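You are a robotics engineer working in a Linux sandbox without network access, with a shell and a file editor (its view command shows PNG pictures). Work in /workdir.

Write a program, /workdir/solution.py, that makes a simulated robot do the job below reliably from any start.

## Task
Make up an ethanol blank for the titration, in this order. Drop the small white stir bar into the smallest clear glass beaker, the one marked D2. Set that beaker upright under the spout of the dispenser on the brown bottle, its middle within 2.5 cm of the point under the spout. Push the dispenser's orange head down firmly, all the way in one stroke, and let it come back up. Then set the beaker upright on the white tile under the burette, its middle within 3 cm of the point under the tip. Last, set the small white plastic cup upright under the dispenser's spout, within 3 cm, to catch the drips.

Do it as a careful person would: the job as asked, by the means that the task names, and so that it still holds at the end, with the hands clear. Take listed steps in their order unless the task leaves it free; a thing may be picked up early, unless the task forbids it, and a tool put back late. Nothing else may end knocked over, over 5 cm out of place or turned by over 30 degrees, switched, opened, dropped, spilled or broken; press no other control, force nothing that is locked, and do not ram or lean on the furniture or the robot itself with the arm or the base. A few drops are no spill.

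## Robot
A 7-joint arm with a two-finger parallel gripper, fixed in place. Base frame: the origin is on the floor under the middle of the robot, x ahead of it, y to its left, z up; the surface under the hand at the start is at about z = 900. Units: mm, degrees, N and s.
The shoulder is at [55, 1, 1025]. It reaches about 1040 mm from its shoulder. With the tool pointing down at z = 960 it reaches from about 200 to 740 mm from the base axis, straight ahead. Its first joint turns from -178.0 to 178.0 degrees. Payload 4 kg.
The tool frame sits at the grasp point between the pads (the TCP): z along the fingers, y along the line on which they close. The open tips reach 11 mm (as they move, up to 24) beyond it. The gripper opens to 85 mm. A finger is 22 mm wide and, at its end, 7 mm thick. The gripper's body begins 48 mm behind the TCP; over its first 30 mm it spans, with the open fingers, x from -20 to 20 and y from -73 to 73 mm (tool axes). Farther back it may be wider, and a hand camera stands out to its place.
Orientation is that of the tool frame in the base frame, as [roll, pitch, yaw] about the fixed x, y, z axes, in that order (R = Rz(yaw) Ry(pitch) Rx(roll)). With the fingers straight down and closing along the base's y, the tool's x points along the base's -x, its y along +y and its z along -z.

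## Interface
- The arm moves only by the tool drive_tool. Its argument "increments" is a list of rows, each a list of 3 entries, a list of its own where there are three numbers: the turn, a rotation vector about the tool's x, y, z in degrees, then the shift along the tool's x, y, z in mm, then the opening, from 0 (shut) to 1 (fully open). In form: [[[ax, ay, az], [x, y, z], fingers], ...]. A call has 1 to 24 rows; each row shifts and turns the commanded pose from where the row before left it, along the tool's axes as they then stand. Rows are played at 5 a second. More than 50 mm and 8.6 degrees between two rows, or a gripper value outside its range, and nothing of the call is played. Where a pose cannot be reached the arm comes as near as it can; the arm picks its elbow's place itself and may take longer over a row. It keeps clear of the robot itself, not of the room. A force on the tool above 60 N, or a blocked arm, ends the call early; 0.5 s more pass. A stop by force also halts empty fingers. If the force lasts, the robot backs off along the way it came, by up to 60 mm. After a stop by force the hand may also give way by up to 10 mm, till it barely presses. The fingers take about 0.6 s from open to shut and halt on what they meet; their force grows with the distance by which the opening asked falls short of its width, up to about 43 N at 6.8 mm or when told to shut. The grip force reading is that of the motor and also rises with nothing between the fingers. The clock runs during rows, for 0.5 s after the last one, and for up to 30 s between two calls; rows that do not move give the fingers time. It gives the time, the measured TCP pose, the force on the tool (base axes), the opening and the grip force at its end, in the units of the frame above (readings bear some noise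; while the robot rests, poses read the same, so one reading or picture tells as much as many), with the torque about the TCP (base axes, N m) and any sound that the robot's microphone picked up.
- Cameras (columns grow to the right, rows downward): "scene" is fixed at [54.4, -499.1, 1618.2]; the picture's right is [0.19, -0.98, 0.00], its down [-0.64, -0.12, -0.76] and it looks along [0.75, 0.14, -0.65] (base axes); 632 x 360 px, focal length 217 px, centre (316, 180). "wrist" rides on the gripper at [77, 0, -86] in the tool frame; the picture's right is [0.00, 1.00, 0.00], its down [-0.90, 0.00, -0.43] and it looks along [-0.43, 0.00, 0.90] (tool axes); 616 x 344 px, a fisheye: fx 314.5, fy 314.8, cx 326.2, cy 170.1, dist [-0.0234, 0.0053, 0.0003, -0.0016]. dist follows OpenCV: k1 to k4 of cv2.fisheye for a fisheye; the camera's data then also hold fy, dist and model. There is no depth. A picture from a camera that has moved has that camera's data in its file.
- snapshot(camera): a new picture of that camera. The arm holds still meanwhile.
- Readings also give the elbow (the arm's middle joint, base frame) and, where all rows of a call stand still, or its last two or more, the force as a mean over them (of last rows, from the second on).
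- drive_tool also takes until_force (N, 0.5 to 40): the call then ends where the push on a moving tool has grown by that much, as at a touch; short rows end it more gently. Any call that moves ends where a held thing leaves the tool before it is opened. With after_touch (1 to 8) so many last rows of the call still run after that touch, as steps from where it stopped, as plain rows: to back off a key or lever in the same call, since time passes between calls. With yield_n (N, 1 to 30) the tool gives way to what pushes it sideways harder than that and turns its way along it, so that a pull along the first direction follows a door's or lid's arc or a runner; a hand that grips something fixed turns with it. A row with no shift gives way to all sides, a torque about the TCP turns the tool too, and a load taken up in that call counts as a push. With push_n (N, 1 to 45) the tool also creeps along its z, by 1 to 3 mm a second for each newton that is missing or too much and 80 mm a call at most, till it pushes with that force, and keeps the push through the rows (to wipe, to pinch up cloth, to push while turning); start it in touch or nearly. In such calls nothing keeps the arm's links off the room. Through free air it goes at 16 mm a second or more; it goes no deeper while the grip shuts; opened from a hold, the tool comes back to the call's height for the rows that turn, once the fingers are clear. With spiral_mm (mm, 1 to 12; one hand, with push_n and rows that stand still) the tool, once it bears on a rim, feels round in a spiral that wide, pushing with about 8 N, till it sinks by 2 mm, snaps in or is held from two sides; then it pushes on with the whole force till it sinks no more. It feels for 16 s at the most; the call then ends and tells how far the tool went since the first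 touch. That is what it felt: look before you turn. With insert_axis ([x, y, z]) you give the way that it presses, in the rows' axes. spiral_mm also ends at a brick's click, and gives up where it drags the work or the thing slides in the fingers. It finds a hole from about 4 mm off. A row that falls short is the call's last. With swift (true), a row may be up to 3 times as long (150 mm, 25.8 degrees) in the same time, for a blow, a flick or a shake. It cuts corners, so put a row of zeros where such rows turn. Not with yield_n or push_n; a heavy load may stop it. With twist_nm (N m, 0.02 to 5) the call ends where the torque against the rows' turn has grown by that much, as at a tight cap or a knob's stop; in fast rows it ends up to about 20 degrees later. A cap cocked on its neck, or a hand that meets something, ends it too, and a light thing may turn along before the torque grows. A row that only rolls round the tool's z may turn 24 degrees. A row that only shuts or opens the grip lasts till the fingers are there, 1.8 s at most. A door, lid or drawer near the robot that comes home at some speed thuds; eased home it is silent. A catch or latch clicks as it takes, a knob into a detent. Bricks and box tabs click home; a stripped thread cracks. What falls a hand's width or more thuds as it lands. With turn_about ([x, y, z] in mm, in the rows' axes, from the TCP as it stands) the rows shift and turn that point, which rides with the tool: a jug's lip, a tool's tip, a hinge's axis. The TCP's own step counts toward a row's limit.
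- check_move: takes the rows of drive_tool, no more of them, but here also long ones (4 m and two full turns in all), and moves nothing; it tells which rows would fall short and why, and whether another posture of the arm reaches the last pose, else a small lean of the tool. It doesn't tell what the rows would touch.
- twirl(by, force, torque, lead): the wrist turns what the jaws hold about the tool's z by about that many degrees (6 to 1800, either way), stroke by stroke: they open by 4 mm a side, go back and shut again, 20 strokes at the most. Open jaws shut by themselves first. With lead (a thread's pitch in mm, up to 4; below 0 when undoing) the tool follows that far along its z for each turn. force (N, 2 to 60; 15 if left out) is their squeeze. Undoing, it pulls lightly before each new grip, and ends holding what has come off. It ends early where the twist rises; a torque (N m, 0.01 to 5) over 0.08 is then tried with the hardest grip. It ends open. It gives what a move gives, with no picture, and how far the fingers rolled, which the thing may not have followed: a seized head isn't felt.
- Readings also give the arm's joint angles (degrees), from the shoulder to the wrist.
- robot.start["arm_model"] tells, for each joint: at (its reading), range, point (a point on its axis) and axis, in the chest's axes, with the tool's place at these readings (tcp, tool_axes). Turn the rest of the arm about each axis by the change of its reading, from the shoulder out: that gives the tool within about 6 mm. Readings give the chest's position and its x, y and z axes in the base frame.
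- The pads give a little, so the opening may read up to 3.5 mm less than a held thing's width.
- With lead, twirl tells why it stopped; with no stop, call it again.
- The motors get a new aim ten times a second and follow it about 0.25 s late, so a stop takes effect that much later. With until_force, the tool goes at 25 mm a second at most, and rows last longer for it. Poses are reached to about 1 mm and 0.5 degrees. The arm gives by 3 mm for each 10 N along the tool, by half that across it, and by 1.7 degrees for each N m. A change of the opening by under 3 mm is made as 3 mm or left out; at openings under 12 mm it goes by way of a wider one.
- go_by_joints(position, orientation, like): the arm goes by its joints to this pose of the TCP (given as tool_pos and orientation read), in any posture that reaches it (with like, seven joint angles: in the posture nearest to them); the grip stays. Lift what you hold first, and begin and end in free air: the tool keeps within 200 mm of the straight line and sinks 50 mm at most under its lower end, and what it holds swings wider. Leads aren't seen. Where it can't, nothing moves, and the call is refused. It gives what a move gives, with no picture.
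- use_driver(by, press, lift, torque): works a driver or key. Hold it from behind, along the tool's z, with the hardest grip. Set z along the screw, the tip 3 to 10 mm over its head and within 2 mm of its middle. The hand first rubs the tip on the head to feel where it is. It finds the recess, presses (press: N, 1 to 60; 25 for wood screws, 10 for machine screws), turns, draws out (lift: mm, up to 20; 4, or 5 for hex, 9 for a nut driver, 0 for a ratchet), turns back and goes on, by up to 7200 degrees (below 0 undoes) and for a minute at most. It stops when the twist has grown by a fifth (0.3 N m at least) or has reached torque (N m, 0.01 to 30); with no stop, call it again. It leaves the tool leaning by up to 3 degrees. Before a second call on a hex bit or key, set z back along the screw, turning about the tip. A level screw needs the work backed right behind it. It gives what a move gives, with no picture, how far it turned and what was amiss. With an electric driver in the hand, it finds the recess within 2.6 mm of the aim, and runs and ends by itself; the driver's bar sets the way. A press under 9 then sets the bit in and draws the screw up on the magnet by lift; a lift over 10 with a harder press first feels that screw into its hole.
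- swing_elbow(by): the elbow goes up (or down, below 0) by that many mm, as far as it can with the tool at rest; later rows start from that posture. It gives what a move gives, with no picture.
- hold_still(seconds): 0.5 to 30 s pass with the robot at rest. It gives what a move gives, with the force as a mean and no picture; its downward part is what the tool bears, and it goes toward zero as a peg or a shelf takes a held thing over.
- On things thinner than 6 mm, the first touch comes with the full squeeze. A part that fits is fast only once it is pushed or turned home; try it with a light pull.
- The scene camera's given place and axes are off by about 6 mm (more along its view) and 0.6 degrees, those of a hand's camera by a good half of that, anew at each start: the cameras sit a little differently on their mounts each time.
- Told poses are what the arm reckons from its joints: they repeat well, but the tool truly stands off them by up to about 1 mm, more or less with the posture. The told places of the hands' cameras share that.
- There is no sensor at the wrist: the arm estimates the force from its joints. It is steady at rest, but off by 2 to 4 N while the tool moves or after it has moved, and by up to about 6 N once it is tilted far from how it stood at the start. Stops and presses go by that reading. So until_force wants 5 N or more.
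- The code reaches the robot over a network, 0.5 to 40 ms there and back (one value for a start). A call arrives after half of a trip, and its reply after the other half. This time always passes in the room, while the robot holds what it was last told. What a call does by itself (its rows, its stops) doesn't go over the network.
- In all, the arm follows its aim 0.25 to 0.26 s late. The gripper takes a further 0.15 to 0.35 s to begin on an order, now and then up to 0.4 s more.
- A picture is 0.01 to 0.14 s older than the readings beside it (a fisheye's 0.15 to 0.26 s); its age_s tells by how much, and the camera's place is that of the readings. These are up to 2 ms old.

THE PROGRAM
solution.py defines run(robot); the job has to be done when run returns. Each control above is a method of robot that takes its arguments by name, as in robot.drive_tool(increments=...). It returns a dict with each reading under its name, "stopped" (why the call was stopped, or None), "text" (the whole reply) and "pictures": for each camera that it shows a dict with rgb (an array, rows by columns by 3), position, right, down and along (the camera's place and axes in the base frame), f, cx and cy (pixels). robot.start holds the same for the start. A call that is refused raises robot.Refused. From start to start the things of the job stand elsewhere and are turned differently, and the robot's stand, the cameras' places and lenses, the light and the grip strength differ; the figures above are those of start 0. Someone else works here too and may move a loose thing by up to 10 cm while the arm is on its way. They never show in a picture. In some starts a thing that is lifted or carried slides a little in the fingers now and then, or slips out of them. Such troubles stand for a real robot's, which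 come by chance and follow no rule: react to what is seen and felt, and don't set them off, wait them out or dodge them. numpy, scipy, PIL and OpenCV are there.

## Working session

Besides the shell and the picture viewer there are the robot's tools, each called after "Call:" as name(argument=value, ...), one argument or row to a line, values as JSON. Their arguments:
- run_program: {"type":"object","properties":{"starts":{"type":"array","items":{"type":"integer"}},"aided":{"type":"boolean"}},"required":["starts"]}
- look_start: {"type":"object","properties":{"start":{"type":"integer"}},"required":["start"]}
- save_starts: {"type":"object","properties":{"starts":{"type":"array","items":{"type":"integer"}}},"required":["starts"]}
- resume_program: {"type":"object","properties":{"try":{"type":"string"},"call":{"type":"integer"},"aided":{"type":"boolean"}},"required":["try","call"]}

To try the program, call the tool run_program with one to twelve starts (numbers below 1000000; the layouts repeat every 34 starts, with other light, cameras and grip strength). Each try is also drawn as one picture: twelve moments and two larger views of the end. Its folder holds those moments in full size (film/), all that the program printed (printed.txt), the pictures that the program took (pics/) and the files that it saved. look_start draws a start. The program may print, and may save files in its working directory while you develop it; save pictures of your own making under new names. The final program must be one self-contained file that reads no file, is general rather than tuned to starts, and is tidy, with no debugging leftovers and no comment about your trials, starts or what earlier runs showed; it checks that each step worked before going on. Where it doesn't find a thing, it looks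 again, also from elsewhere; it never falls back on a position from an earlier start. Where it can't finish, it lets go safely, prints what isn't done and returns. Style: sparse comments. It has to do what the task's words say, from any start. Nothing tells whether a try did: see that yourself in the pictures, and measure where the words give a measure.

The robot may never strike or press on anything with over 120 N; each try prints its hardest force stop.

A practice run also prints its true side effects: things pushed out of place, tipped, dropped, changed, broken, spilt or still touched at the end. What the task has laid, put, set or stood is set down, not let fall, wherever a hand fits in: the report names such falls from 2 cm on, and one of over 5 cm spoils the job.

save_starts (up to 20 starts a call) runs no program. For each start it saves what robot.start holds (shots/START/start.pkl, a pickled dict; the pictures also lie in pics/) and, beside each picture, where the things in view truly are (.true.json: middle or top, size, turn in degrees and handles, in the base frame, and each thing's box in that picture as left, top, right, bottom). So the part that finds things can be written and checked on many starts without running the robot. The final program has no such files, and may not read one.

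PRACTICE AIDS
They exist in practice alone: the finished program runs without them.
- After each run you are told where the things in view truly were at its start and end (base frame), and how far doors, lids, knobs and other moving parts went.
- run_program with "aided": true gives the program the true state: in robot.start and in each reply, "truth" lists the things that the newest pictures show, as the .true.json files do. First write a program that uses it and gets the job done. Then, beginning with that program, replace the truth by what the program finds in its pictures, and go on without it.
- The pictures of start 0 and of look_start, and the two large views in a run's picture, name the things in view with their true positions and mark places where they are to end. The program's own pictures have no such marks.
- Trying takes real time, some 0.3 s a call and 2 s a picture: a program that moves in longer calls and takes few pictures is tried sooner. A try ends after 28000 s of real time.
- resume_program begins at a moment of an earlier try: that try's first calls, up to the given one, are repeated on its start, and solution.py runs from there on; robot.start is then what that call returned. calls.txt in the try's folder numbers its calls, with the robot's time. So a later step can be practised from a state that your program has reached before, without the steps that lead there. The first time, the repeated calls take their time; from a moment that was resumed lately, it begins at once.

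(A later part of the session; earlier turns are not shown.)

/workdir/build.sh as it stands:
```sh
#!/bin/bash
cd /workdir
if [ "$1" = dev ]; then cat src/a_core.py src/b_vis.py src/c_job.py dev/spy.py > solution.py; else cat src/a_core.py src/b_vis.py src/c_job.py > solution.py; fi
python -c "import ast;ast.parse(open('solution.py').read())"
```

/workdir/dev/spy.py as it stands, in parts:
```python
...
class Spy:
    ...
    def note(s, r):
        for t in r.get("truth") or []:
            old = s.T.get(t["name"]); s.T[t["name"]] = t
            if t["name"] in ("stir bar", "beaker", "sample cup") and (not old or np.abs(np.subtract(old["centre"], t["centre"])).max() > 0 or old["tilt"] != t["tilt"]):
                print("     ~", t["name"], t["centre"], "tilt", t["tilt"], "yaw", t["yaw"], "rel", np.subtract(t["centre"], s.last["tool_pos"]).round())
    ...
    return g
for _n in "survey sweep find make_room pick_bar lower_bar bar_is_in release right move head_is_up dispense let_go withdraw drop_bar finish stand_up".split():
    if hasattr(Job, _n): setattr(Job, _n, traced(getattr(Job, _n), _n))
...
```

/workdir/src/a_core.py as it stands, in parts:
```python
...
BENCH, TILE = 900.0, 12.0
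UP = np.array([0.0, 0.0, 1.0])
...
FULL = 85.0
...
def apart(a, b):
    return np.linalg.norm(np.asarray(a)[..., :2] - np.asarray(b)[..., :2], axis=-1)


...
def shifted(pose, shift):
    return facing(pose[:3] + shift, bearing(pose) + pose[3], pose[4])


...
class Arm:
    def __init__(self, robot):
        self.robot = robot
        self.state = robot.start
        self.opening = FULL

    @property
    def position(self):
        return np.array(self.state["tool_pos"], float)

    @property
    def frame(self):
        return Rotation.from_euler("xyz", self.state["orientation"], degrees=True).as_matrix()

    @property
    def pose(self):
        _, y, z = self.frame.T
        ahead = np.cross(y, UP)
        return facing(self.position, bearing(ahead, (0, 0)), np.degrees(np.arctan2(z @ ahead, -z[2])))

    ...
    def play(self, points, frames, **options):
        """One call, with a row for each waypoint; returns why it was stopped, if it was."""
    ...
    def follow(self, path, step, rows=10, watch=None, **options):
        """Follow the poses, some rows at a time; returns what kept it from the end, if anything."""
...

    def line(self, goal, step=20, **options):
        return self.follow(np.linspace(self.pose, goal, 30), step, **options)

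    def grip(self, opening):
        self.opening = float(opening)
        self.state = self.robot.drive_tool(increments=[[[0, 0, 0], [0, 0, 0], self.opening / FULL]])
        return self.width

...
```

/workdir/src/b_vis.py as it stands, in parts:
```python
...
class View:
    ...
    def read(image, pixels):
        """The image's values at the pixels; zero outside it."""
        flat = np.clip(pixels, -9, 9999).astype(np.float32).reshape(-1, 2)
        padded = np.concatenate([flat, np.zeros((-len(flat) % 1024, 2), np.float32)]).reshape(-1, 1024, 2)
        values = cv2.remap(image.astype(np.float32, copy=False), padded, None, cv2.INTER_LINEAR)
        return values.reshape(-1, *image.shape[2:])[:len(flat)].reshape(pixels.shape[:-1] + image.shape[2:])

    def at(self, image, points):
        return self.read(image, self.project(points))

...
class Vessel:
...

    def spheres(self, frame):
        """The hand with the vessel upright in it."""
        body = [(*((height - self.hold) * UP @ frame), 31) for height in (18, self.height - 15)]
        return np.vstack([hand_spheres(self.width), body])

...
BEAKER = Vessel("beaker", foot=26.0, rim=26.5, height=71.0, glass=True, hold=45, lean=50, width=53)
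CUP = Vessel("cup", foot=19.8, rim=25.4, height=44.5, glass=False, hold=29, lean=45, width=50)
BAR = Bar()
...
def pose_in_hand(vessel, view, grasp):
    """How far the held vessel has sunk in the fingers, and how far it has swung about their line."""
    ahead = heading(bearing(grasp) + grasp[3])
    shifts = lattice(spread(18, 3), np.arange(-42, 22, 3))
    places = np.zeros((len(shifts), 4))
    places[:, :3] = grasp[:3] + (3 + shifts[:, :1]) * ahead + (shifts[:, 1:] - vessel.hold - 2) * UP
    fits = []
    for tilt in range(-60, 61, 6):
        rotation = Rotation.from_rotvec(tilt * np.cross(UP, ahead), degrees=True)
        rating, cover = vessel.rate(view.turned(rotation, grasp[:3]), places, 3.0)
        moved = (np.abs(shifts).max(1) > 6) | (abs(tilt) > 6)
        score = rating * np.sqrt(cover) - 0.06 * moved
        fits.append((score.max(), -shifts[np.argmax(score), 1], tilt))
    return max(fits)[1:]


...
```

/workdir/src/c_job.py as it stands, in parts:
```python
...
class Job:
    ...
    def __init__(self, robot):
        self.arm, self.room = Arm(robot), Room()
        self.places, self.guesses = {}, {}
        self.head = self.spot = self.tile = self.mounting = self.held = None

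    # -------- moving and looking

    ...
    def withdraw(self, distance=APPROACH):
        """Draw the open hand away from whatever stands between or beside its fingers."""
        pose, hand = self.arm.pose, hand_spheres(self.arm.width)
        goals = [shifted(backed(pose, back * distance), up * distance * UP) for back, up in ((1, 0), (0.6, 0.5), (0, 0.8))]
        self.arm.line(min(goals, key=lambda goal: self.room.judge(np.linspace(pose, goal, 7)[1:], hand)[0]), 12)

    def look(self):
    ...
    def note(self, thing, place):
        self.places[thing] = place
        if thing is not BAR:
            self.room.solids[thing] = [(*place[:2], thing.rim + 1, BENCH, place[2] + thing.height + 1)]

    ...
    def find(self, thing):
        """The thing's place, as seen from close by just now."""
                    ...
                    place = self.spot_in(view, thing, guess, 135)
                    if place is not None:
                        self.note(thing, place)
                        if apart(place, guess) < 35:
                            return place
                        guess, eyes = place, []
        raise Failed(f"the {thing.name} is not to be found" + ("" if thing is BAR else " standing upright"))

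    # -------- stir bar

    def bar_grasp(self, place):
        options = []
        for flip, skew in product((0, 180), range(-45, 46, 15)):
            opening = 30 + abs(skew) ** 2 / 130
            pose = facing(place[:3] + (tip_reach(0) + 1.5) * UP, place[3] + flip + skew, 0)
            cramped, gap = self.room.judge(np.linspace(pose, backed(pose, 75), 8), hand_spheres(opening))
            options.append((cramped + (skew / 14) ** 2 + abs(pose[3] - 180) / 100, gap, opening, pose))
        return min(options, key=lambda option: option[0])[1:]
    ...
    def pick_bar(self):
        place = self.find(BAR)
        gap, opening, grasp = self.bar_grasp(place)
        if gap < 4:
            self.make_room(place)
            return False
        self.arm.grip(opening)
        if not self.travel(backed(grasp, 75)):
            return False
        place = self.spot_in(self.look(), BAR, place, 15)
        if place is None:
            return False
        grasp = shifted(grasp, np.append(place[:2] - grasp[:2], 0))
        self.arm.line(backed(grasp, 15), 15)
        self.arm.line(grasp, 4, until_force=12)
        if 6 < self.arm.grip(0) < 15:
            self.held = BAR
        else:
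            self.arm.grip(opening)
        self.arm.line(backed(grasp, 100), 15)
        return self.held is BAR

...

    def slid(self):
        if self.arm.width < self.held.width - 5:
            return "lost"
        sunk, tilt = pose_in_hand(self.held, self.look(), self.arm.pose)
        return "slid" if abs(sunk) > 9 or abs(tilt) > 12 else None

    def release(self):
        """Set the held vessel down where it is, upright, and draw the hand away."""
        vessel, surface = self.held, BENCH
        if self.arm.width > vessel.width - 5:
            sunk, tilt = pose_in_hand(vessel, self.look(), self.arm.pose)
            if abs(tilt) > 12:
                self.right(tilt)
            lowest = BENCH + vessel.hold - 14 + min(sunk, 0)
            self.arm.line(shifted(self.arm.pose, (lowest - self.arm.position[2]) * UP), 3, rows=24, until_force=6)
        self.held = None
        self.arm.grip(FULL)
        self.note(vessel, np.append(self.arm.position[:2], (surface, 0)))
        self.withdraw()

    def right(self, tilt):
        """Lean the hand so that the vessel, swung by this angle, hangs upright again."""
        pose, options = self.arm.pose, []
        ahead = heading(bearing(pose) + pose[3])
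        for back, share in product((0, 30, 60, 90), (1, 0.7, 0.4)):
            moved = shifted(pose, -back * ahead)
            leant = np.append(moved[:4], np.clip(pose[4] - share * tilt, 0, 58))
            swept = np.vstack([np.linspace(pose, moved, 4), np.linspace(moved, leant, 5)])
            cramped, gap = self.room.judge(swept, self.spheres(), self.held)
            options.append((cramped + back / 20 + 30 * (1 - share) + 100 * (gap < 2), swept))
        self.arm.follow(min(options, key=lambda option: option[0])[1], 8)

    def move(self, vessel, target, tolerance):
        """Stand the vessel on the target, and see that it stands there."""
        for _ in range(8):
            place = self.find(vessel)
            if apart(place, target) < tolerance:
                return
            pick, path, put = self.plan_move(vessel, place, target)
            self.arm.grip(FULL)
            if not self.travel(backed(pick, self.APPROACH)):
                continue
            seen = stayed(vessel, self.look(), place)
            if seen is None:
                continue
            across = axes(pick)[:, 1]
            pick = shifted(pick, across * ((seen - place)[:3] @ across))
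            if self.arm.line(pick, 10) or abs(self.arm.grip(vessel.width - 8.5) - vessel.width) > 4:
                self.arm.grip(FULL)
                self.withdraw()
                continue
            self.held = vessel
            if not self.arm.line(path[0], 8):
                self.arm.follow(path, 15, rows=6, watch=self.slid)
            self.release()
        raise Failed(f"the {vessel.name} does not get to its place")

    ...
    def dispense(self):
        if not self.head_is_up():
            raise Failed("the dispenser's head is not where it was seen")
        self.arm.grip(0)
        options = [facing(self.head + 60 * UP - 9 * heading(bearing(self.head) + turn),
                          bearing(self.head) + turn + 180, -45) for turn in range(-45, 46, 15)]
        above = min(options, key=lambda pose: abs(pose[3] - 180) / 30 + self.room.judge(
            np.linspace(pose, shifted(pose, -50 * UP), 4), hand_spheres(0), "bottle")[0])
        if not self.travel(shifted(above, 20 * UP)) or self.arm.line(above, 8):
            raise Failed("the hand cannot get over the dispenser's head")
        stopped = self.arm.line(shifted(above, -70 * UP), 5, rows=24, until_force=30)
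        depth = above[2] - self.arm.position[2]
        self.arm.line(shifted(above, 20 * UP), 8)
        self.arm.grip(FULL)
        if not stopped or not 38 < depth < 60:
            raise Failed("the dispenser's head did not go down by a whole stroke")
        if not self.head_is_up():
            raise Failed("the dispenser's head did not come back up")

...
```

```bash
cd /workdir && ls runs | tr '\n' ' '; grep -n -B3 -A1 '~ sample cup' runs/010_start26/log.txt | sed -E 's/ q \[[^]]*\]//; s/ F \[[^]]*\]//' | cut -c1-150 | head -24;  grep -n '~ sample cup' runs/013_start26/log.txt | head -4
```

```text
002_start1 004_start2 005_start2 006_start2 007_start0 008_start0 009_start1 009_start11 009_start12 009_start21 009_start25 009_start3 009_start4 009_start7 010_start10 010_start18 010_start21 010_start23 010_start24 010_start26 010_start28 010_start29 010_start31 010_start32 010_start5 010_start6 011_start102 011_start103 011_start104 011_start105 011_start106 011_start107 011_start108 011_start109 011_start110 011_start111 011_start112 011_start113 012_start0 012_start4 013_start18 013_start21 013_start23 013_start26 013_start29 013_start4 014_start4 015_start4 016_start4 103-  #86 drive_tool t=123.8 [294.2, 131.5, 1100.9] open 85.1 0.1  elbow [7, 8, 1442] [('mean force', [-0.66, 2.58, 0.94])]
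104-travel [243. 160. 988. 289.  45.] margin 53 0.0s
105-  #87 drive_tool t=128.7 [242.7, 160.0, 986.9] open 85.1 0.0  elbow [173, 77, 1423] []
106:     ~ sample cup [294.0, 198.0, 923.0] tilt 0 yaw 111.0 rel [ 51.  38. -64.]
107-MOVE sample cup pick [292. 199. 931. 299.  45.] 67 put [593. 171. 931. 302.  45.] 23
--
110-  #90 drive_tool t=130.4 [238.7, 218.7, 987.9] open 85.1 0.0  elbow [188, 110, 1410] []
111-  #92 drive_tool t=132.4 [292.5, 198.0, 931.2] open 85.1 0.0  elbow [227, 126, 1390] []
112-  #93 drive_tool t=133.9 [292.1, 197.9, 931.7] open 50.8 21.1  elbow [227, 125, 1390] [('mean force', [2.04, 3.09, -2.12])]
113:     ~ sample cup [294.0, 197.0, 923.0] tilt 0 yaw 111.0 rel [ 2. -1. -9.]
114-  #95 drive_tool t=135.1 [292.6, 199.1, 954.0] open 50.8 21.7  elbow [213, 101, 1404] []
115:     ~ sample cup [294.0, 198.0, 945.0] tilt 0 yaw 111.0 rel [ 1. -1. -9.]
116-carry margin 24 0.0s
117-  #96 drive_tool t=139.9 [593.3, 170.6, 954.5] open 42.0 0.0 stopped in row 21: the held thing left the tool; the commanded pose is elbow [339, 56
118:     ~ sample cup [572.0, 182.0, 929.0] tilt 23 yaw 122.0 rel [-21.  11. -26.]
119-LOST time_s: 139.9
--
130-chest axes: [[1.0, 0.0, 0.0], [0.0, 1.0, 0.0], [0.0, 0.0, 1.0]]
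131-stopped in row 21: the held thing left the tool; the commanded pose is now the measured one
132-  #98 drive_tool t=141.3 [593.2, 170.7, 954.9] open 85.1 0.0  elbow [339, 56, 1335] [('mean force', [-0.61, 3.75, -2.79])]
133:     ~ sample cup [564.0, 174.0, 923.0] tilt 0 yaw 124.0 rel [-29.   3. -32.]
134-  #99 drive_tool t=142.8 [549.7, 207.5, 1011.3] open 85.1 0.0  elbow [305, 72, 1360] []
--
139-  #103 drive_tool t=147.1 [561.0, 173.7, 930.6] open 85.1 0.1  elbow [302, -9, 1369] []
3:     ~ sample cup [294.0, 131.0, 923.0] tilt 0 yaw 114.0 rel [ -77.  179. -207.]
368:     ~ sample cup [293.0, 129.0, 923.0] tilt 0 yaw 112.0 rel [ 1. -1. -8.]
370:     ~ sample cup [296.0, 131.0, 948.0] tilt 0 yaw 112.0 rel [ 2. -0. -8.]
372:     ~ sample cup [386.0, 140.0, 927.0] tilt 12 yaw 104.0 rel [  7.  -1. -29.]
```

```bash
cd /workdir && python - <<'EOF'
p='src/a_core.py'; s=open(p).read()
s=s.replace('''    def line(self, goal''','''    def shift(self, step, count):
        """Equal rows in one call, however far the hand lags behind them."""
        return self.play(self.position + np.outer(np.arange(1, count + 1), step), [self.frame] * count)

    def line(self, goal''')
s=s.replace('''    @property
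    def wound(self):''','''    @property
    def upward_force(self):
        return self.state["contact_force"][2]

    @property
    def wound(self):''')
open(p,'w').write(s)

p='src/b_vis.py'; s=open(p).read()
s=s.replace('''    for tilt in range(-60, 61, 6):''','''    for tilt in (0,) if vessel.glass else range(-60, 61, 6):''')
s=s.replace('''        score = rating * np.sqrt(cover) - 0.06 * moved
''','''        score = rating * np.sqrt(cover) - 0.04 * moved - abs(tilt) / 1000
''')
s=s.replace('''"""How far the held vessel has sunk in the fingers, and how far it has swung about their line."""''','''"""How far the held vessel has sunk in the fingers and, if it tapers, swung about their line."""''')
open(p,'w').write(s)

p='src/c_job.py'; s=open(p).read()
a=s.index('    def slid(self):'); b=s.index('    def right(self, tilt):')
s=s[:a]+'''    def slid(self):
        if self.arm.width < self.held.width - 5:
            return "lost"
        self.sunk, self.tilt = pose_in_hand(self.held, self.look(), self.arm.pose)
        return "slid" if abs(self.sunk) > 9 or abs(self.tilt) > 20 else None

    def carry(self, path):
        """Take the held vessel along the path, till it slides; the tile's edge is no place to stop at."""
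        trouble = self.arm.line(path[0], 8) or self.slid() or self.arm.follow(path, 12, rows=5, watch=self.slid)
        if trouble == "slid" and 20 < apart(self.arm.position, self.tile) < 190:
            rest = path[np.argmin(apart(path, self.arm.position)):] + np.append(max(self.sunk, 0) * UP, (0, 0))
            self.arm.follow(np.vstack([self.arm.pose, rest]), 12, rows=24)

    def release(self):
        """Set the held vessel down where it is, upright, and draw the hand away."""
        vessel = self.held
        surface = BENCH + TILE * (apart(self.arm.position, self.tile) < 60)
        for _ in range(2):
            if self.slid() == "slid" and abs(self.tilt) > 20:
                self.right(self.tilt)
            else:
                break
        for force in (6, 10):
            height = self.arm.position[2] - (surface + vessel.hold + self.sunk)
            if self.arm.width > vessel.width - 5 and (force == 6 or height > 12):
                self.arm.line(shifted(self.arm.pose, -(max(height, 0) + 14) * UP), 3, rows=24, until_force=force)
        self.held = None
        self.arm.grip(FULL)
        self.note(vessel, np.append(self.arm.position[:2], (surface, 0)))
        self.withdraw()

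'''+s[b:]
s=s.replace('''            if not self.arm.line(path[0], 8):
                self.arm.follow(path, 15, rows=6, watch=self.slid)
            self.release()''','''            self.carry(path)
            self.release()''')
s=s.replace('''        self.head = self.spot = self.tile = self.mounting = self.held = None
''','''        self.head = self.spot = self.tile = self.mounting = self.held = None
        self.sunk = self.tilt = 0
''')
s=s.replace('''        stopped = self.arm.line(shifted(above, -70 * UP), 5, rows=24, until_force=30)
        depth = above[2] - self.arm.position[2]
        self.arm.line(shifted(above, 20 * UP), 8)
        self.arm.grip(FULL)
        if not stopped or not 38 < depth < 60:''','''        unloaded = self.arm.upward_force
        self.arm.shift(-14.5 * UP, 5)
        depth, push = above[2] - self.arm.position[2], self.arm.upward_force - unloaded
        self.arm.shift(9 * UP, 10)
        self.arm.grip(FULL)
        if push < 10 or not 36 < depth < 60:''')
# look again at neighbours
s=s.replace('''    # -------- stir bar
''','''    def find_among(self, thing, goal=None):
        """Find the thing, after a new look at each other vessel near it or near its way to the goal."""
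        if thing not in self.places:
            self.find(thing)
        start = self.places[thing][:2]
        way = np.linspace(start, start if goal is None else goal[:2], 12)
        for other in (BEAKER, CUP):
            if other is not thing and other in self.places and apart(way, self.places[other]).min() < 260:
                self.find(other)
        return self.find(thing)

    # -------- stir bar
''')
s=s.replace('''        place = self.find(BAR)
        gap''','''        place = self.find_among(BAR)
        gap''')
s=s.replace('''            place = self.find(vessel)
            if apart(place, target) < tolerance:
                return
''','''            if apart(self.find(vessel), target) < tolerance:
                return
            place = self.find_among(vessel, target)
''')
open(p,'w').write(s)
EOF
grep -n "find_among" -A12 src/c_job.py | head -30
```

```text
143:    def find_among(self, thing, goal=None):
144-        """Find the thing, after a new look at each other vessel near it or near its way to the goal."""
145-        if thing not in self.places:
146-            self.find(thing)
147-        start = self.places[thing][:2]
148-        way = np.linspace(start, start if goal is None else goal[:2], 12)
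149-        for other in (BEAKER, CUP):
150-            if other is not thing and other in self.places and apart(way, self.places[other]).min() < 260:
151-                self.find(other)
152-        return self.find(thing)
153-
154-    # -------- stir bar
155-
--
177:        place = self.find_among(BAR)
178-        gap, opening, grasp = self.bar_grasp(place)
179-        if gap < 4:
180-            self.make_room(place)
181-            return False
182-        self.arm.grip(opening)
183-        if not self.travel(backed(grasp, 75)):
184-            return False
185-        place = self.spot_in(self.look(), BAR, place, 15)
186-        if place is None:
187-            return False
188-        grasp = shifted(grasp, np.append(place[:2] - grasp[:2], 0))
189-        self.arm.line(backed(grasp, 15), 15)
--
327:            place = self.find_among(vessel, target)
328-            pick, path, put = self.plan_move(vessel, place, target)
```

```bash
cd /workdir && python - <<'EOF'
p='src/c_job.py'; s=open(p).read()
a=s.index('    def find_among('); b=s.index('    # -------- stir bar')
s=s[:a]+'''    def check_neighbours(self, thing, start, end):
        """Look anew at each other vessel near this stretch, since someone may have moved it."""
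        way = np.linspace(start[:2], end[:2], 12)
        for other in (BEAKER, CUP):
            if other is not thing and other in self.places and apart(way, self.places[other]).min() < 240:
                self.find(other)

'''+s[b:]
s=s.replace('''        place = self.find_among(BAR)
''','''        place = self.find(BAR)
        self.check_neighbours(BAR, place, place)
''')
s=s.replace('''            if apart(self.find(vessel), target) < tolerance:
                return
            place = self.find_among(vessel, target)
''','''            place = self.find(vessel)
            if apart(place, target) < tolerance:
                return
            self.check_neighbours(vessel, place, target)
''')
a=s.index('    def slid(self):'); b=s.index('    def right(self, tilt):')
s=s[:a]+'''    def slid(self):
        """Look at the vessel in the hand, and say what is amiss with it, if anything."""
        self.sunk = self.tilt = 0
        if not self.held.fills(self.arm.width):
            return "lost"
        self.sunk, self.tilt = pose_in_hand(self.held, self.look(), self.arm.pose)
        return "slid" if abs(self.sunk) > 9 or abs(self.tilt) > 20 else None

    def carry(self, path):
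        """Take the held vessel along the path till it slides, though not to stop at the tile's edge."""
        trouble = self.arm.line(path[0], 8) or self.slid() or self.arm.follow(path, 12, rows=5, watch=self.slid)
        if trouble == "slid" and 20 < apart(self.arm.position, self.tile) < 190:
            rest = path[np.argmin(apart(path, self.arm.position)):] + np.append(max(self.sunk, 0) * UP, (0, 0))
            self.arm.follow(np.vstack([self.arm.pose, rest]), 12, rows=24)
            self.slid()

    def release(self):
        """Set the held vessel down where it is, upright, and draw the hand away."""
        vessel = self.held
        surface = BENCH + TILE * (apart(self.arm.position, self.tile) < 60)
        for _ in range(2):
            if abs(self.tilt) > 20:
                self.right(self.tilt)
                self.slid()
        for force in (6, 10):
            height = self.arm.position[2] - (surface + vessel.hold + self.sunk)
            if vessel.fills(self.arm.width) and (force == 6 or height > 10):
                self.arm.line(shifted(self.arm.pose, -(max(height, 0) + 14) * UP), 3, rows=24, until_force=force)
        self.held, self.sunk, self.tilt = None, 0, 0
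        self.arm.grip(FULL)
        self.note(vessel, np.append(self.arm.position[:2], (surface, 0)))
        self.withdraw()

'''+s[b:]
s=s.replace("abs(self.arm.grip(vessel.width - 8.5) - vessel.width) > 4:","not vessel.fills(self.arm.grip(vessel.width - 8.5)):")
open(p,'w').write(s)
p='src/b_vis.py'; s=open(p).read()
s=s.replace('''    def spheres(self, frame):''','''    def fills(self, opening):
        return abs(opening - self.width) < 5

    def spheres(self, frame):''')
open(p,'w').write(s)
p='dev/spy.py'; s=open(p).read()
s=s.replace('''if t["name"] in ("stir bar", "beaker", "sample cup") and (not old or np.abs''','''if t["name"] in ("stir bar", "beaker", "sample cup", "conical flask", "measuring cylinder", "spoon spatula") and (not old or np.abs''')
s=s.replace("drop_bar finish","drop_bar carry finish")
open(p,'w').write(s)
EOF
./build.sh dev; python -c "import solution"; rm -rf __pycache__
```

```text
(no output)
```

Call:
run_program(
  starts=[1,2,3,5,6,7,8,9,10,11],
  aided=true,
)

```text
start 1: the program ran to its end; ended at 288 s after 232 calls; force stops 0; side effects: none; picture: runs/017_start1/film.png
truly, at the start (base frame, mm): stir bar middle [295.0, 327.0, 905.0], turned -24.0 degrees; beaker middle [297.0, 429.0, 936.0], turned 79.0 degrees; dispenser filling spot top [495.0, 220.0, 900.0], turned -90.0 degrees; dispenser piston middle [630.0, 220.0, 1207.0], slid to -0.0 (shut 0.0, open 25.0); burette tile top [520.0, -70.0, 912.0], turned -90.0 degrees; sample cup middle [323.0, 109.0, 923.0], turned 55.0 degrees; conical flask middle [260.0, 0.0, 970.0], turned -90.0 degrees; bottle-top dispenser middle [594.0, 220.0, 1030.0], turned -90.0 degrees; spray bottle middle [710.0, -260.0, 1035.0], turned -180.0 degrees
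truly, at the end (base frame, mm): stir bar middle [515.0, -64.0, 921.0], turned 70.0 degrees; beaker middle [521.0, -68.0, 948.0], turned 8.0 degrees; dispenser filling spot top [495.0, 220.0, 900.0], turned -90.0 degrees; dispenser piston middle [630.0, 220.0, 1207.0], slid to -0.0 (shut 0.0, open 25.0); burette tile top [520.0, -70.0, 912.0], turned -90.0 degrees; sample cup middle [496.0, 219.0, 923.0], turned 82.0 degrees; bottle-top dispenser middle [594.0, 220.0, 1030.0], turned -90.0 degrees; bottle cap middle [530.0, 420.0, 1021.0], turned -90.0 degrees; measuring cylinder middle [400.0, 440.0, 1000.0], turned -90.0 degrees; media bottle middle [530.0, 420.0, 965.0], turned -90.0 degrees; conical flask middle [260.0, 0.0, 970.0], turned -90.0 degrees; burette stopcock middle [493.0, -70.0, 1137.0], turned to -0.0 degrees (shut 0.0, open 90.0); bottle cap middle [680.0, 420.0, 1021.0], turned -90.0 degrees; media bottle middle [680.0, 420.0, 965.0], turned -90.0 degrees; bottle cap middle [510.0, 560.0, 1059.0], turned -90.0 degrees; media bottle middle [510.0, 560.0, 984.0], turned -90.0 degrees
truly, parts that move: dispenser piston slides from 0 (shut) to 25 (open) mm: -0 at the start, -0 to 25 on the way, -0 at the end; burette stopcock turns from 0 (shut) to 90 (open) degrees: -0 at the start, -0 to -0 on the way, -0 at the end; ultrasonic bath time dial turns from 0 (shut) to 90 (open) degrees: 0 at the start, 0 to 0 on the way, 0 at the end; spray bottle trigger turns from 0 (shut) to 20 (open) degrees: -0 at the start, -0 to -0 on the way, -0 at the end
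Done. | pics 59 calls 232 wall 364

start 2: the program ran to its end; ended at 298 s after 243 calls; force stops 0; side effects: none; picture: runs/017_start2/film.png
truly, at the start (base frame, mm): stir bar middle [364.0, 206.0, 905.0], turned -63.0 degrees; beaker middle [367.0, 64.0, 936.0], turned 97.0 degrees; dispenser filling spot top [595.0, 170.0, 900.0], turned -90.0 degrees; dispenser piston middle [730.0, 170.0, 1207.0], slid to -0.0 (shut 0.0, open 25.0); burette tile top [620.0, -120.0, 912.0], turned -90.0 degrees; sample cup middle [257.0, 278.0, 923.0], turned -93.0 degrees; burette stopcock middle [593.0, -120.0, 1137.0], turned to -0.0 degrees (shut 0.0, open 90.0); conical flask middle [360.0, -50.0, 970.0], turned -90.0 degrees; bottle-top dispenser middle [694.0, 170.0, 1030.0], turned -90.0 degrees; bottle cap middle [630.0, 370.0, 1021.0], turned -90.0 degrees; measuring cylinder middle [500.0, 390.0, 1000.0], turned -90.0 degrees; media bottle middle [630.0, 370.0, 965.0], turned -90.0 degrees; bottle cap middle [780.0, 370.0, 1021.0], turned -90.0 degrees; bottle cap middle [610.0, 510.0, 1059.0], turned -90.0 degrees; media bottle middle [780.0, 370.0, 965.0], turned -90.0 degrees
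truly, at the end (base frame, mm): stir bar middle [629.0, -119.0, 921.0], turned -106.0 degrees; beaker middle [622.0, -119.0, 948.0], turned 78.0 degrees; dispenser filling spot top [595.0, 170.0, 900.0], turned -90.0 degrees; dispenser piston middle [730.0, 170.0, 1207.0], slid to -0.0 (shut 0.0, open 25.0); burette tile top [620.0, -120.0, 912.0], turned -90.0 degrees; sample cup middle [597.0, 172.0, 923.0], turned -84.0 degrees; bottle-top dispenser middle [694.0, 170.0, 1030.0], turned -90.0 degrees; bottle cap middle [630.0, 370.0, 1021.0], turned -90.0 degrees; measuring cylinder middle [500.0, 390.0, 1000.0], turned -90.0 degrees; media bottle middle [630.0, 370.0, 965.0], turned -90.0 degrees; conical flask middle [360.0, -50.0, 970.0], turned -90.0 degrees; burette stopcock middle [593.0, -120.0, 1137.0], turned to -0.0 degrees (shut 0.0, open 90.0); bottle cap middle [780.0, 370.0, 1021.0], turned -90.0 degrees; media bottle middle [780.0, 370.0, 965.0], turned -90.0 degrees; bottle cap middle [610.0, 510.0, 1059.0], turned -90.0 degrees; media bottle middle [610.0, 510.0, 984.0], turned -90.0 degrees
truly, parts that move: dispenser piston slides from 0 (shut) to 25 (open) mm: -0 at the start, -0 to 25 on the way, -0 at the end; burette stopcock turns from 0 (shut) to 90 (open) degrees: -0 at the start, -0 to -0 on the way, -0 at the end; titration top drawer slides from 0 (shut) to 380 (open) mm: 0 at the start, 0 to 0 on the way, 0 at the end; titration second drawer slides from 0 (shut) to 380 (open) mm: 0 at the start, 0 to 0 on the way, 0 at the end; spray bottle trigger turns from 0 (shut) to 20 (open) degrees: -0 at the start, -0 to -0 on the way, -0 at the end
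Done. | pics 63 calls 243 wall 369

start 3: the program ran to its end; ended at 291 s after 229 calls; force stops 0; side effects: none; picture: runs/017_start3/film.png
truly, at the start (base frame, mm): stir bar middle [638.0, 178.0, 905.0], turned 22.0 degrees; beaker middle [395.0, -11.0, 936.0], turned -160.0 degrees; dispenser filling spot top [576.0, -194.0, 900.0], turned -135.0 degrees; dispenser piston middle [672.0, -290.0, 1207.0], slid to -0.0 (shut 0.0, open 25.0); burette tile top [389.0, -417.0, 912.0], turned -135.0 degrees; sample cup middle [328.0, -129.0, 923.0], turned 172.0 degrees; measuring cylinder middle [665.0, 28.0, 1000.0], turned -135.0 degrees; bottle cap middle [742.0, -78.0, 1021.0], turned -135.0 degrees; bottle cap middle [827.0, 35.0, 1059.0], turned -135.0 degrees; media bottle middle [742.0, -78.0, 965.0], turned -135.0 degrees; media bottle middle [827.0, 35.0, 984.0], turned -135.0 degrees; conical flask middle [255.0, -184.0, 970.0], turned -135.0 degrees
truly, at the end (base frame, mm): stir bar middle [382.0, -424.0, 921.0], turned -53.0 degrees; beaker middle [389.0, -419.0, 948.0], turned 151.0 degrees; dispenser filling spot top [576.0, -194.0, 900.0], turned -135.0 degrees; dispenser piston middle [672.0, -290.0, 1207.0], slid to -0.0 (shut 0.0, open 25.0); burette tile top [389.0, -417.0, 912.0], turned -135.0 degrees; sample cup middle [578.0, -196.0, 923.0], turned -126.0 degrees; bottle-top dispenser middle [646.0, -265.0, 1030.0], turned -135.0 degrees; bottle cap middle [742.0, -78.0, 1021.0], turned -135.0 degrees; measuring cylinder middle [665.0, 28.0, 1000.0], turned -135.0 degrees; media bottle middle [742.0, -78.0, 965.0], turned -135.0 degrees; conical flask middle [255.0, -184.0, 970.0], turned -135.0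 degrees; burette stopcock middle [370.0, -398.0, 1137.0], turned to -0.0 degrees (shut 0.0, open 90.0); bottle cap middle [849.0, -184.0, 1021.0], turned -135.0 degrees; media bottle middle [849.0, -184.0, 965.0], turned -135.0 degrees; bottle cap middle [827.0, 35.0, 1059.0], turned -135.0 degrees; media bottle middle [827.0, 35.0, 984.0], turned -135.0 degrees
truly, parts that move: dispenser piston slides from 0 (shut) to 25 (open) mm: -0 at the start, -0 to 25 on the way, -0 at the end; burette stopcock turns from 0 (shut) to 90 (open) degrees: -0 at the start, -0 to -0 on the way, -0 at the end; fume hood light switch turns from 0 (shut) to 90 (open) degrees: -0 at the start, -0 to -0 on the way, -0 at the end; fume hood fan switch turns from 0 (shut) to 90 (open) degrees: -0 at the start, -0 to -0 on the way, -0 at the end; titration top drawer slides from 0 (shut) to 380 (open) mm: 0 at the start, 0 to 0 on the way, 0 at the end; spray bottle trigger turns from 0 (shut) to 20 (open) degrees: -0 at the start, -0 to -0 on the way, -0 at the end
Done. | pics 59 calls 229 wall 367

start 5: the program ran to its end; ended at 291 s after 234 calls; force stops 0; side effects: none; picture: runs/017_start5/film.png
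truly, at the start (base frame, mm): stir bar middle [521.0, 124.0, 905.0], turned -78.0 degrees; beaker middle [569.0, 72.0, 936.0], turned 147.0 degrees; dispenser filling spot top [576.0, -265.0, 900.0], turned -135.0 degrees; dispenser piston middle [672.0, -361.0, 1207.0], slid to -0.0 (shut 0.0, open 25.0); burette tile top [389.0, -488.0, 912.0], turned -135.0 degrees; sample cup middle [369.0, -216.0, 923.0], turned -110.0 degrees; measuring cylinder middle [665.0, -42.0, 1000.0], turned -135.0 degrees; bottle cap middle [742.0, -148.0, 1021.0], turned -135.0 degrees; media bottle middle [742.0, -148.0, 965.0], turned -135.0 degrees; conical flask middle [255.0, -255.0, 970.0], turned -135.0 degrees; bottle-top dispenser middle [646.0, -335.0, 1030.0], turned -135.0 degrees; burette stopcock middle [370.0, -469.0, 1137.0], turned to -0.0 degrees (shut 0.0, open 90.0); bottle cap middle [827.0, -35.0, 1059.0], turned -135.0 degrees; media bottle middle [827.0, -35.0, 984.0], turned -135.0 degrees; bottle cap middle [849.0, -255.0, 1021.0], turned -135.0 degrees; media bottle middle [849.0, -255.0, 965.0], turned -135.0 degrees
truly, at the end (base frame, mm): stir bar middle [389.0, -485.0, 921.0], turned -149.0 degrees; beaker middle [392.0, -489.0, 948.0], turned 79.0 degrees; dispenser filling spot top [576.0, -265.0, 900.0], turned -135.0 degrees; dispenser piston middle [672.0, -361.0, 1207.0], slid to -0.0 (shut 0.0, open 25.0); burette tile top [389.0, -488.0, 912.0], turned -135.0 degrees; sample cup middle [577.0, -266.0, 923.0], turned -79.0 degrees; bottle-top dispenser middle [646.0, -335.0, 1030.0], turned -135.0 degrees; bottle cap middle [742.0, -148.0, 1021.0], turned -135.0 degrees; measuring cylinder middle [665.0, -42.0, 1000.0], turned -135.0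 degrees; media bottle middle [742.0, -148.0, 965.0], turned -135.0 degrees; conical flask middle [255.0, -255.0, 970.0], turned -135.0 degrees; bottle cap middle [849.0, -255.0, 1021.0], turned -135.0 degrees; media bottle middle [849.0, -255.0, 965.0], turned -135.0 degrees; bottle cap middle [827.0, -35.0, 1059.0], turned -135.0 degrees; media bottle middle [827.0, -35.0, 984.0], turned -135.0 degrees; titration top drawer middle [606.0, -55.0, 692.0], slid to 0.0 (shut 0.0, open 380.0)
truly, parts that move: dispenser piston slides from 0 (shut) to 25 (open) mm: -0 at the start, -0 to 25 on the way, -0 at the end; burette stopcock turns from 0 (shut) to 90 (open) degrees: -0 at the start, -0 to -0 on the way, -0 at the end; fume hood light switch turns from 0 (shut) to 90 (open) degrees: -0 at the start, -0 to -0 on the way, -0 at the end; fume hood fan switch turns from 0 (shut) to 90 (open) degrees: -0 at the start, -0 to -0 on the way, -0 at the end; titration top drawer slides from 0 (shut) to 380 (open) mm: 0 at the start, 0 to 0 on the way, 0 at the end; titration second drawer slides from 0 (shut) to 380 (open) mm: 0 at the start, 0 to 0 on the way, 0 at the end; spray bottle trigger turns from 0 (shut) to 20 (open) degrees: -0 at the start, -0 to -0 on the way, -0 at the end
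Done. | pics 60 calls 234 wall 362

start 6: the program ran to its end; ended at 289 s after 239 calls; force stops 0; side effects: none; picture: runs/017_start6/film.png
truly, at the start (base frame, mm): stir bar middle [303.0, -37.0, 905.0], turned 61.0 degrees; beaker middle [204.0, -139.0, 936.0], turned 125.0 degrees; dispenser filling spot top [506.0, -265.0, 900.0], turned -135.0 degrees; dispenser piston middle [601.0, -361.0, 1207.0], slid to -0.0 (shut 0.0, open 25.0); burette tile top [318.0, -488.0, 912.0], turned -135.0 degrees; sample cup middle [337.0, -187.0, 923.0], turned 85.0 degrees; measuring cylinder middle [594.0, -42.0, 1000.0], turned -135.0 degrees; bottle cap middle [672.0, -148.0, 1021.0], turned -135.0 degrees; conical flask middle [184.0, -255.0, 970.0], turned -135.0 degrees; media bottle middle [672.0, -148.0, 965.0], turned -135.0 degrees; bottle cap middle [757.0, -35.0, 1059.0], turned -135.0 degrees; media bottle middle [757.0, -35.0, 984.0], turned -135.0 degrees; bottle-top dispenser middle [576.0, -335.0, 1030.0], turned -135.0 degrees; burette stopcock middle [299.0, -469.0, 1137.0], turned to -0.0 degrees (shut 0.0, open 90.0)
truly, at the end (base frame, mm): stir bar middle [323.0, -494.0, 921.0], turned 22.0 degrees; beaker middle [323.0, -486.0, 948.0], turned 124.0 degrees; dispenser filling spot top [506.0, -265.0, 900.0], turned -135.0 degrees; dispenser piston middle [601.0, -361.0, 1207.0], slid to -0.0 (shut 0.0, open 25.0); burette tile top [318.0, -488.0, 912.0], turned -135.0 degrees; sample cup middle [508.0, -263.0, 923.0], turned 85.0 degrees; bottle-top dispenser middle [576.0, -335.0, 1030.0], turned -135.0 degrees; bottle cap middle [672.0, -148.0, 1021.0], turned -135.0 degrees; measuring cylinder middle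 [594.0, -42.0, 1000.0], turned -135.0 degrees; media bottle middle [672.0, -148.0, 965.0], turned -135.0 degrees; conical flask middle [184.0, -255.0, 970.0], turned -135.0 degrees; burette stopcock middle [299.0, -469.0, 1137.0], turned to -0.0 degrees (shut 0.0, open 90.0); bottle cap middle [778.0, -255.0, 1021.0], turned -135.0 degrees; media bottle middle [778.0, -255.0, 965.0], turned -135.0 degrees; bottle cap middle [757.0, -35.0, 1059.0], turned -135.0 degrees; media bottle middle [757.0, -35.0, 984.0], turned -135.0 degrees
truly, parts that move: dispenser piston slides from 0 (shut) to 25 (open) mm: -0 at the start, -0 to 25 on the way, -0 at the end; burette stopcock turns from 0 (shut) to 90 (open) degrees: -0 at the start, -0 to -0 on the way, -0 at the end; fume hood light switch turns from 0 (shut) to 90 (open) degrees: -0 at the start, -0 to -0 on the way, -0 at the end; fume hood fan switch turns from 0 (shut) to 90 (open) degrees: -0 at the start, -0 to -0 on the way, -0 at the end; spray bottle trigger turns from 0 (shut) to 20 (open) degrees: -0 at the start, -0 to -0 on the way, -0 at the end
Done. | pics 62 calls 239 wall 357

start 7: the program ran to its end; ended at 283 s after 230 calls; force stops 0; side effects: none; picture: runs/017_start7/film.png
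truly, at the start (base frame, mm): stir bar middle [197.0, 473.0, 905.0], turned 1.0 degrees; beaker middle [209.0, 306.0, 936.0], turned 142.0 degrees; dispenser filling spot top [545.0, 320.0, 900.0], turned -90.0 degrees; dispenser piston middle [680.0, 320.0, 1207.0], slid to -0.0 (shut 0.0, open 25.0); burette tile top [570.0, 30.0, 912.0], turned -90.0 degrees; sample cup middle [280.0, 189.0, 923.0], turned 164.0 degrees; burette stopcock middle [543.0, 30.0, 1137.0], turned to -0.0 degrees (shut 0.0, open 90.0); conical flask middle [310.0, 100.0, 970.0], turned -90.0 degrees; spoon spatula middle [310.0, -300.0, 903.0], turned 170.0 degrees; bottle-top dispenser middle [644.0, 320.0, 1030.0], turned -90.0 degrees
truly, at the end (base frame, mm): stir bar middle [564.0, 37.0, 921.0], turned -142.0 degrees; beaker middle [570.0, 32.0, 948.0], turned 8.0 degrees; dispenser filling spot top [545.0, 320.0, 900.0], turned -90.0 degrees; dispenser piston middle [680.0, 320.0, 1207.0], slid to -0.0 (shut 0.0, open 25.0); burette tile top [570.0, 30.0, 912.0], turned -90.0 degrees; sample cup middle [545.0, 321.0, 923.0], turned -165.0 degrees; bottle-top dispenser middle [644.0, 320.0, 1030.0], turned -90.0 degrees; bottle cap middle [580.0, 520.0, 1021.0], turned -90.0 degrees; conical flask middle [310.0, 100.0, 970.0], turned -90.0 degrees; media bottle middle [580.0, 520.0, 965.0], turned -90.0 degrees; measuring cylinder middle [450.0, 540.0, 1000.0], turned -90.0 degrees; burette stopcock middle [543.0, 30.0, 1137.0], turned to -0.0 degrees (shut 0.0, open 90.0); bottle cap middle [730.0, 520.0, 1021.0], turned -90.0 degrees; media bottle middle [730.0, 520.0, 965.0], turned -90.0 degrees; bottle cap middle [560.0, 660.0, 1059.0], turned -90.0 degrees; media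 bottle middle [560.0, 660.0, 984.0], turned -90.0 degrees
truly, parts that move: dispenser piston slides from 0 (shut) to 25 (open) mm: -0 at the start, -0 to 25 on the way, -0 at the end; burette stopcock turns from 0 (shut) to 90 (open) degrees: -0 at the start, -0 to -0 on the way, -0 at the end; ultrasonic bath time dial turns from 0 (shut) to 90 (open) degrees: 0 at the start, 0 to 0 on the way, 0 at the end; ultrasonic bath start button slides from 0 (shut) to 3 (open) mm: -0 at the start, -0 to -0 on the way, -0 at the end; spray bottle trigger turns from 0 (shut) to 20 (open) degrees: -0 at the start, -0 to -0 on the way, -0 at the end; titration top drawer slides from 0 (shut) to 380 (open) mm: 0 at the start, 0 to 0 on the way, 0 at the end
Done. | pics 61 calls 230 wall 357

start 8: the program ran to its end; ended at 280 s after 223 calls; force stops 0; side effects: none; picture: runs/017_start8/film.png
truly, at the start (base frame, mm): stir bar middle [467.0, 110.0, 905.0], turned -142.0 degrees; beaker middle [413.0, -103.0, 936.0], turned 85.0 degrees; dispenser filling spot top [541.0, -230.0, 900.0], turned -135.0 degrees; dispenser piston middle [636.0, -325.0, 1207.0], slid to -0.0 (shut 0.0, open 25.0); burette tile top [354.0, -453.0, 912.0], turned -135.0 degrees; sample cup middle [259.0, -58.0, 923.0], turned -98.0 degrees; measuring cylinder middle [629.0, -7.0, 1000.0], turned -135.0 degrees; conical flask middle [219.0, -219.0, 970.0], turned -135.0 degrees; bottle cap middle [707.0, -113.0, 1021.0], turned -135.0 degrees; media bottle middle [707.0, -113.0, 965.0], turned -135.0 degrees; bottle cap middle [792.0, 0.0, 1059.0], turned -135.0 degrees
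truly, at the end (base frame, mm): stir bar middle [348.0, -459.0, 921.0], turned 145.0 degrees; beaker middle [353.0, -453.0, 948.0], turned 45.0 degrees; dispenser filling spot top [541.0, -230.0, 900.0], turned -135.0 degrees; dispenser piston middle [636.0, -325.0, 1207.0], slid to -0.0 (shut 0.0, open 25.0); burette tile top [354.0, -453.0, 912.0], turned -135.0 degrees; sample cup middle [540.0, -230.0, 923.0], turned -86.0 degrees; bottle-top dispenser middle [611.0, -300.0, 1030.0], turned -135.0 degrees; bottle cap middle [707.0, -113.0, 1021.0], turned -135.0 degrees; measuring cylinder middle [629.0, -7.0, 1000.0], turned -135.0 degrees; media bottle middle [707.0, -113.0, 965.0], turned -135.0 degrees; conical flask middle [219.0, -219.0, 970.0], turned -135.0 degrees; burette stopcock middle [335.0, -434.0, 1137.0], turned to -0.0 degrees (shut 0.0, open 90.0); bottle cap middle [813.0, -219.0, 1021.0], turned -135.0 degrees; media bottle middle [813.0, -219.0, 965.0], turned -135.0 degrees; bottle cap middle [792.0, 0.0, 1059.0], turned -135.0 degrees; media bottle middle [792.0, 0.0, 984.0], turned -135.0 degrees
truly, parts that move: dispenser piston slides from 0 (shut) to 25 (open) mm: -0 at the start, -0 to 25 on the way, -0 at the end; burette stopcock turns from 0 (shut) to 90 (open) degrees: -0 at the start, -0 to -0 on the way, -0 at the end; fume hood light switch turns from 0 (shut) to 90 (open) degrees: -0 at the start, -0 to -0 on the way, -0 at the end; fume hood fan switch turns from 0 (shut) to 90 (open) degrees: -0 at the start, -0 to -0 on the way, -0 at the end; titration top drawer slides from 0 (shut) to 380 (open) mm: 0 at the start, 0 to 0 on the way, 0 at the end; spray bottle trigger turns from 0 (shut) to 20 (open) degrees: -0 at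 the start, -0 to -0 on the way, -0 at the end
Done. | pics 57 calls 223 wall 359

start 9: the program ran to its end; ended at 348 s after 270 calls; force stops 0; side effects: none; picture: runs/017_start9/film.png
truly, at the start (base frame, mm): stir bar middle [529.0, 11.0, 905.0], turned 172.0 degrees; beaker middle [467.0, -47.0, 936.0], turned 48.0 degrees; dispenser filling spot top [541.0, -230.0, 900.0], turned -135.0 degrees; dispenser piston middle [636.0, -325.0, 1207.0], slid to -0.0 (shut 0.0, open 25.0); burette tile top [354.0, -453.0, 912.0], turned -135.0 degrees; sample cup middle [351.0, 11.0, 923.0], turned 64.0 degrees; measuring cylinder middle [629.0, -7.0, 1000.0], turned -135.0 degrees; bottle cap middle [792.0, 0.0, 1059.0], turned -135.0 degrees; media bottle middle [707.0, -113.0, 965.0], turned -135.0 degrees; media bottle middle [792.0, 0.0, 984.0], turned -135.0 degrees; conical flask middle [219.0, -219.0, 970.0], turned -135.0 degrees; fume hood light switch middle [619.0, 484.0, 1260.0], turned to -0.0 degrees (shut 0.0, open 90.0); bottle-top dispenser middle [611.0, -300.0, 1030.0], turned -135.0 degrees; bottle cap middle [813.0, -219.0, 1021.0], turned -135.0 degrees
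truly, at the end (base frame, mm): stir bar middle [351.0, -458.0, 921.0], turned 162.0 degrees; beaker middle [355.0, -449.0, 948.0], turned 8.0 degrees; dispenser filling spot top [541.0, -230.0, 900.0], turned -135.0 degrees; dispenser piston middle [636.0, -325.0, 1207.0], slid to -0.0 (shut 0.0, open 25.0); burette tile top [354.0, -453.0, 912.0], turned -135.0 degrees; sample cup middle [540.0, -233.0, 923.0], turned 45.0 degrees; bottle-top dispenser middle [611.0, -300.0, 1030.0], turned -135.0 degrees; bottle cap middle [707.0, -113.0, 1021.0], turned -135.0 degrees; measuring cylinder middle [629.0, -7.0, 1000.0], turned -135.0 degrees; media bottle middle [707.0, -113.0, 965.0], turned -135.0 degrees; conical flask middle [219.0, -219.0, 970.0], turned -135.0 degrees; bottle cap middle [813.0, -219.0, 1021.0], turned -135.0 degrees; media bottle middle [813.0, -219.0, 965.0], turned -135.0 degrees; bottle cap middle [792.0, 0.0, 1059.0], turned -135.0 degrees; media bottle middle [792.0, 0.0, 984.0], turned -135.0 degrees; titration top drawer middle [571.0, -20.0, 692.0], slid to 0.0 (shut 0.0, open 380.0)
truly, parts that move: dispenser piston slides from 0 (shut) to 25 (open) mm: -0 at the start, -0 to 25 on the way, -0 at the end; fume hood light switch turns from 0 (shut) to 90 (open) degrees: -0 at the start, -0 to -0 on the way, -0 at the end; burette stopcock turns from 0 (shut) to 90 (open) degrees: -0 at the start, -0 to -0 on the way, -0 at the end; fume hood fan switch turns from 0 (shut) to 90 (open) degrees: -0 at the start, -0 to -0 on the way, -0 at the end; titration top drawer slides from 0 (shut) to 380 (open) mm: 0 at the start, 0 to 0 on the way, 0 at the end; titration second drawer slides from 0 (shut) to 380 (open) mm: 0 at the start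, 0 to 0 on the way, 0 at the end; spray bottle trigger turns from 0 (shut) to 20 (open) degrees: -0 at the start, -0 to -0 on the way, -0 at the end
Done. | pics 66 calls 270 wall 434

start 10: the program ran to its end; ended at 297 s after 238 calls; force stops 0; side effects: none; picture: runs/017_start10/film.png
truly, at the start (base frame, mm): stir bar middle [569.0, 66.0, 905.0], turned -3.0 degrees; beaker middle [499.0, 97.0, 936.0], turned -159.0 degrees; dispenser filling spot top [506.0, -265.0, 900.0], turned -135.0 degrees; dispenser piston middle [601.0, -361.0, 1207.0], slid to -0.0 (shut 0.0, open 25.0); burette tile top [318.0, -488.0, 912.0], turned -135.0 degrees; sample cup middle [373.0, -37.0, 923.0], turned -31.0 degrees; measuring cylinder middle [594.0, -42.0, 1000.0], turned -135.0 degrees; bottle cap middle [672.0, -148.0, 1021.0], turned -135.0 degrees; media bottle middle [672.0, -148.0, 965.0], turned -135.0 degrees; bottle cap middle [757.0, -35.0, 1059.0], turned -135.0 degrees; bottle-top dispenser middle [576.0, -335.0, 1030.0], turned -135.0 degrees; media bottle middle [757.0, -35.0, 984.0], turned -135.0 degrees; bottle cap middle [778.0, -255.0, 1021.0], turned -135.0 degrees; media bottle middle [778.0, -255.0, 965.0], turned -135.0 degrees; conical flask middle [184.0, -255.0, 970.0], turned -135.0 degrees; bottle cap middle [856.0, -177.0, 1021.0], turned -135.0 degrees
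truly, at the end (base frame, mm): stir bar middle [310.0, -494.0, 921.0], turned -63.0 degrees; beaker middle [319.0, -489.0, 948.0], turned 130.0 degrees; dispenser filling spot top [506.0, -265.0, 900.0], turned -135.0 degrees; dispenser piston middle [601.0, -361.0, 1207.0], slid to -0.0 (shut 0.0, open 25.0); burette tile top [318.0, -488.0, 912.0], turned -135.0 degrees; sample cup middle [509.0, -265.0, 923.0], turned -49.0 degrees; bottle-top dispenser middle [576.0, -335.0, 1030.0], turned -135.0 degrees; bottle cap middle [672.0, -148.0, 1021.0], turned -135.0 degrees; measuring cylinder middle [594.0, -42.0, 1000.0], turned -135.0 degrees; media bottle middle [672.0, -148.0, 965.0], turned -135.0 degrees; conical flask middle [184.0, -255.0, 970.0], turned -135.0 degrees; bottle cap middle [778.0, -255.0, 1021.0], turned -135.0 degrees; media bottle middle [778.0, -255.0, 965.0], turned -135.0 degrees; bottle cap middle [757.0, -35.0, 1059.0], turned -135.0 degrees; media bottle middle [757.0, -35.0, 984.0], turned -135.0 degrees; titration top drawer middle [536.0, -55.0, 692.0], slid to 0.0 (shut 0.0, open 380.0)
truly, parts that move: dispenser piston slides from 0 (shut) to 25 (open) mm: -0 at the start, -0 to 25 on the way, -0 at the end; burette stopcock turns from 0 (shut) to 90 (open) degrees: -0 at the start, -0 to -0 on the way, -0 at the end; fume hood light switch turns from 0 (shut) to 90 (open) degrees: -0 at the start, -0 to -0 on the way, -0 at the end; fume hood fan switch turns from 0 (shut) to 90 (open) degrees: -0 at the start, -0 to -0 on the way, -0 at the end; titration top drawer slides from 0 (shut) to 380 (open) mm: 0 at the start, 0 to 0 on the way, 0 at the end; titration second drawer slides from 0 (shut) to 380 (open) mm: 0 at the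 start, 0 to 0 on the way, 0 at the end; spray bottle trigger turns from 0 (shut) to 20 (open) degrees: -0 at the start, -0 to -0 on the way, -0 at the end
Done. | pics 62 calls 238 wall 387

start 11: the program ran to its end; ended at 350 s after 272 calls; force stops 0; side effects: none; picture: runs/017_start11/film.png
truly, at the start (base frame, mm): stir bar middle [197.0, 256.0, 905.0], turned 88.0 degrees; beaker middle [293.0, 200.0, 936.0], turned 58.0 degrees; dispenser filling spot top [495.0, 170.0, 900.0], turned -90.0 degrees; dispenser piston middle [630.0, 170.0, 1207.0], slid to -0.0 (shut 0.0, open 25.0); burette tile top [520.0, -120.0, 912.0], turned -90.0 degrees; sample cup middle [155.0, 84.0, 923.0], turned -81.0 degrees; burette stopcock middle [493.0, -120.0, 1137.0], turned to -0.0 degrees (shut 0.0, open 90.0); conical flask middle [260.0, -50.0, 970.0], turned -90.0 degrees; bottle-top dispenser middle [594.0, 170.0, 1030.0], turned -90.0 degrees; spray bottle middle [710.0, -310.0, 1035.0], turned -180.0 degrees
truly, at the end (base frame, mm): stir bar middle [517.0, -111.0, 921.0], turned -141.0 degrees; beaker middle [523.0, -120.0, 948.0], turned 40.0 degrees; dispenser filling spot top [495.0, 170.0, 900.0], turned -90.0 degrees; dispenser piston middle [630.0, 170.0, 1207.0], slid to -0.0 (shut 0.0, open 25.0); burette tile top [520.0, -120.0, 912.0], turned -90.0 degrees; sample cup middle [501.0, 170.0, 923.0], turned 50.0 degrees; bottle-top dispenser middle [594.0, 170.0, 1030.0], turned -90.0 degrees; bottle cap middle [530.0, 370.0, 1021.0], turned -90.0 degrees; media bottle middle [530.0, 370.0, 965.0], turned -90.0 degrees; measuring cylinder middle [400.0, 390.0, 1000.0], turned -90.0 degrees; conical flask middle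 [259.0, -59.0, 970.0], turned -89.0 degrees; burette stopcock middle [493.0, -120.0, 1137.0], turned to -0.0 degrees (shut 0.0, open 90.0); bottle cap middle [680.0, 370.0, 1021.0], turned -90.0 degrees; media bottle middle [680.0, 370.0, 965.0], turned -90.0 degrees; bottle cap middle [510.0, 510.0, 1059.0], turned -90.0 degrees; media bottle middle [510.0, 510.0, 984.0], turned -90.0 degrees
truly, parts that move: dispenser piston slides from 0 (shut) to 25 (open) mm: -0 at the start, -0 to 25 on the way, -0 at the end; burette stopcock turns from 0 (shut) to 90 (open) degrees: -0 at the start, -0 to -0 on the way, -0 at the end; spray bottle trigger turns from 0 (shut) to 20 (open) degrees: -0 at the start, -0 to -0 on the way, -0 at the end; titration second drawer slides from 0 (shut) to 380 (open) mm: 0 at the start, 0 to 0 on the way, 0 at the end; titration top drawer slides from 0 (shut) to 380 (open) mm: 0 at the start, 0 to 0 on the way, 0 at the end
Done. | pics 66 calls 272 wall 439
```

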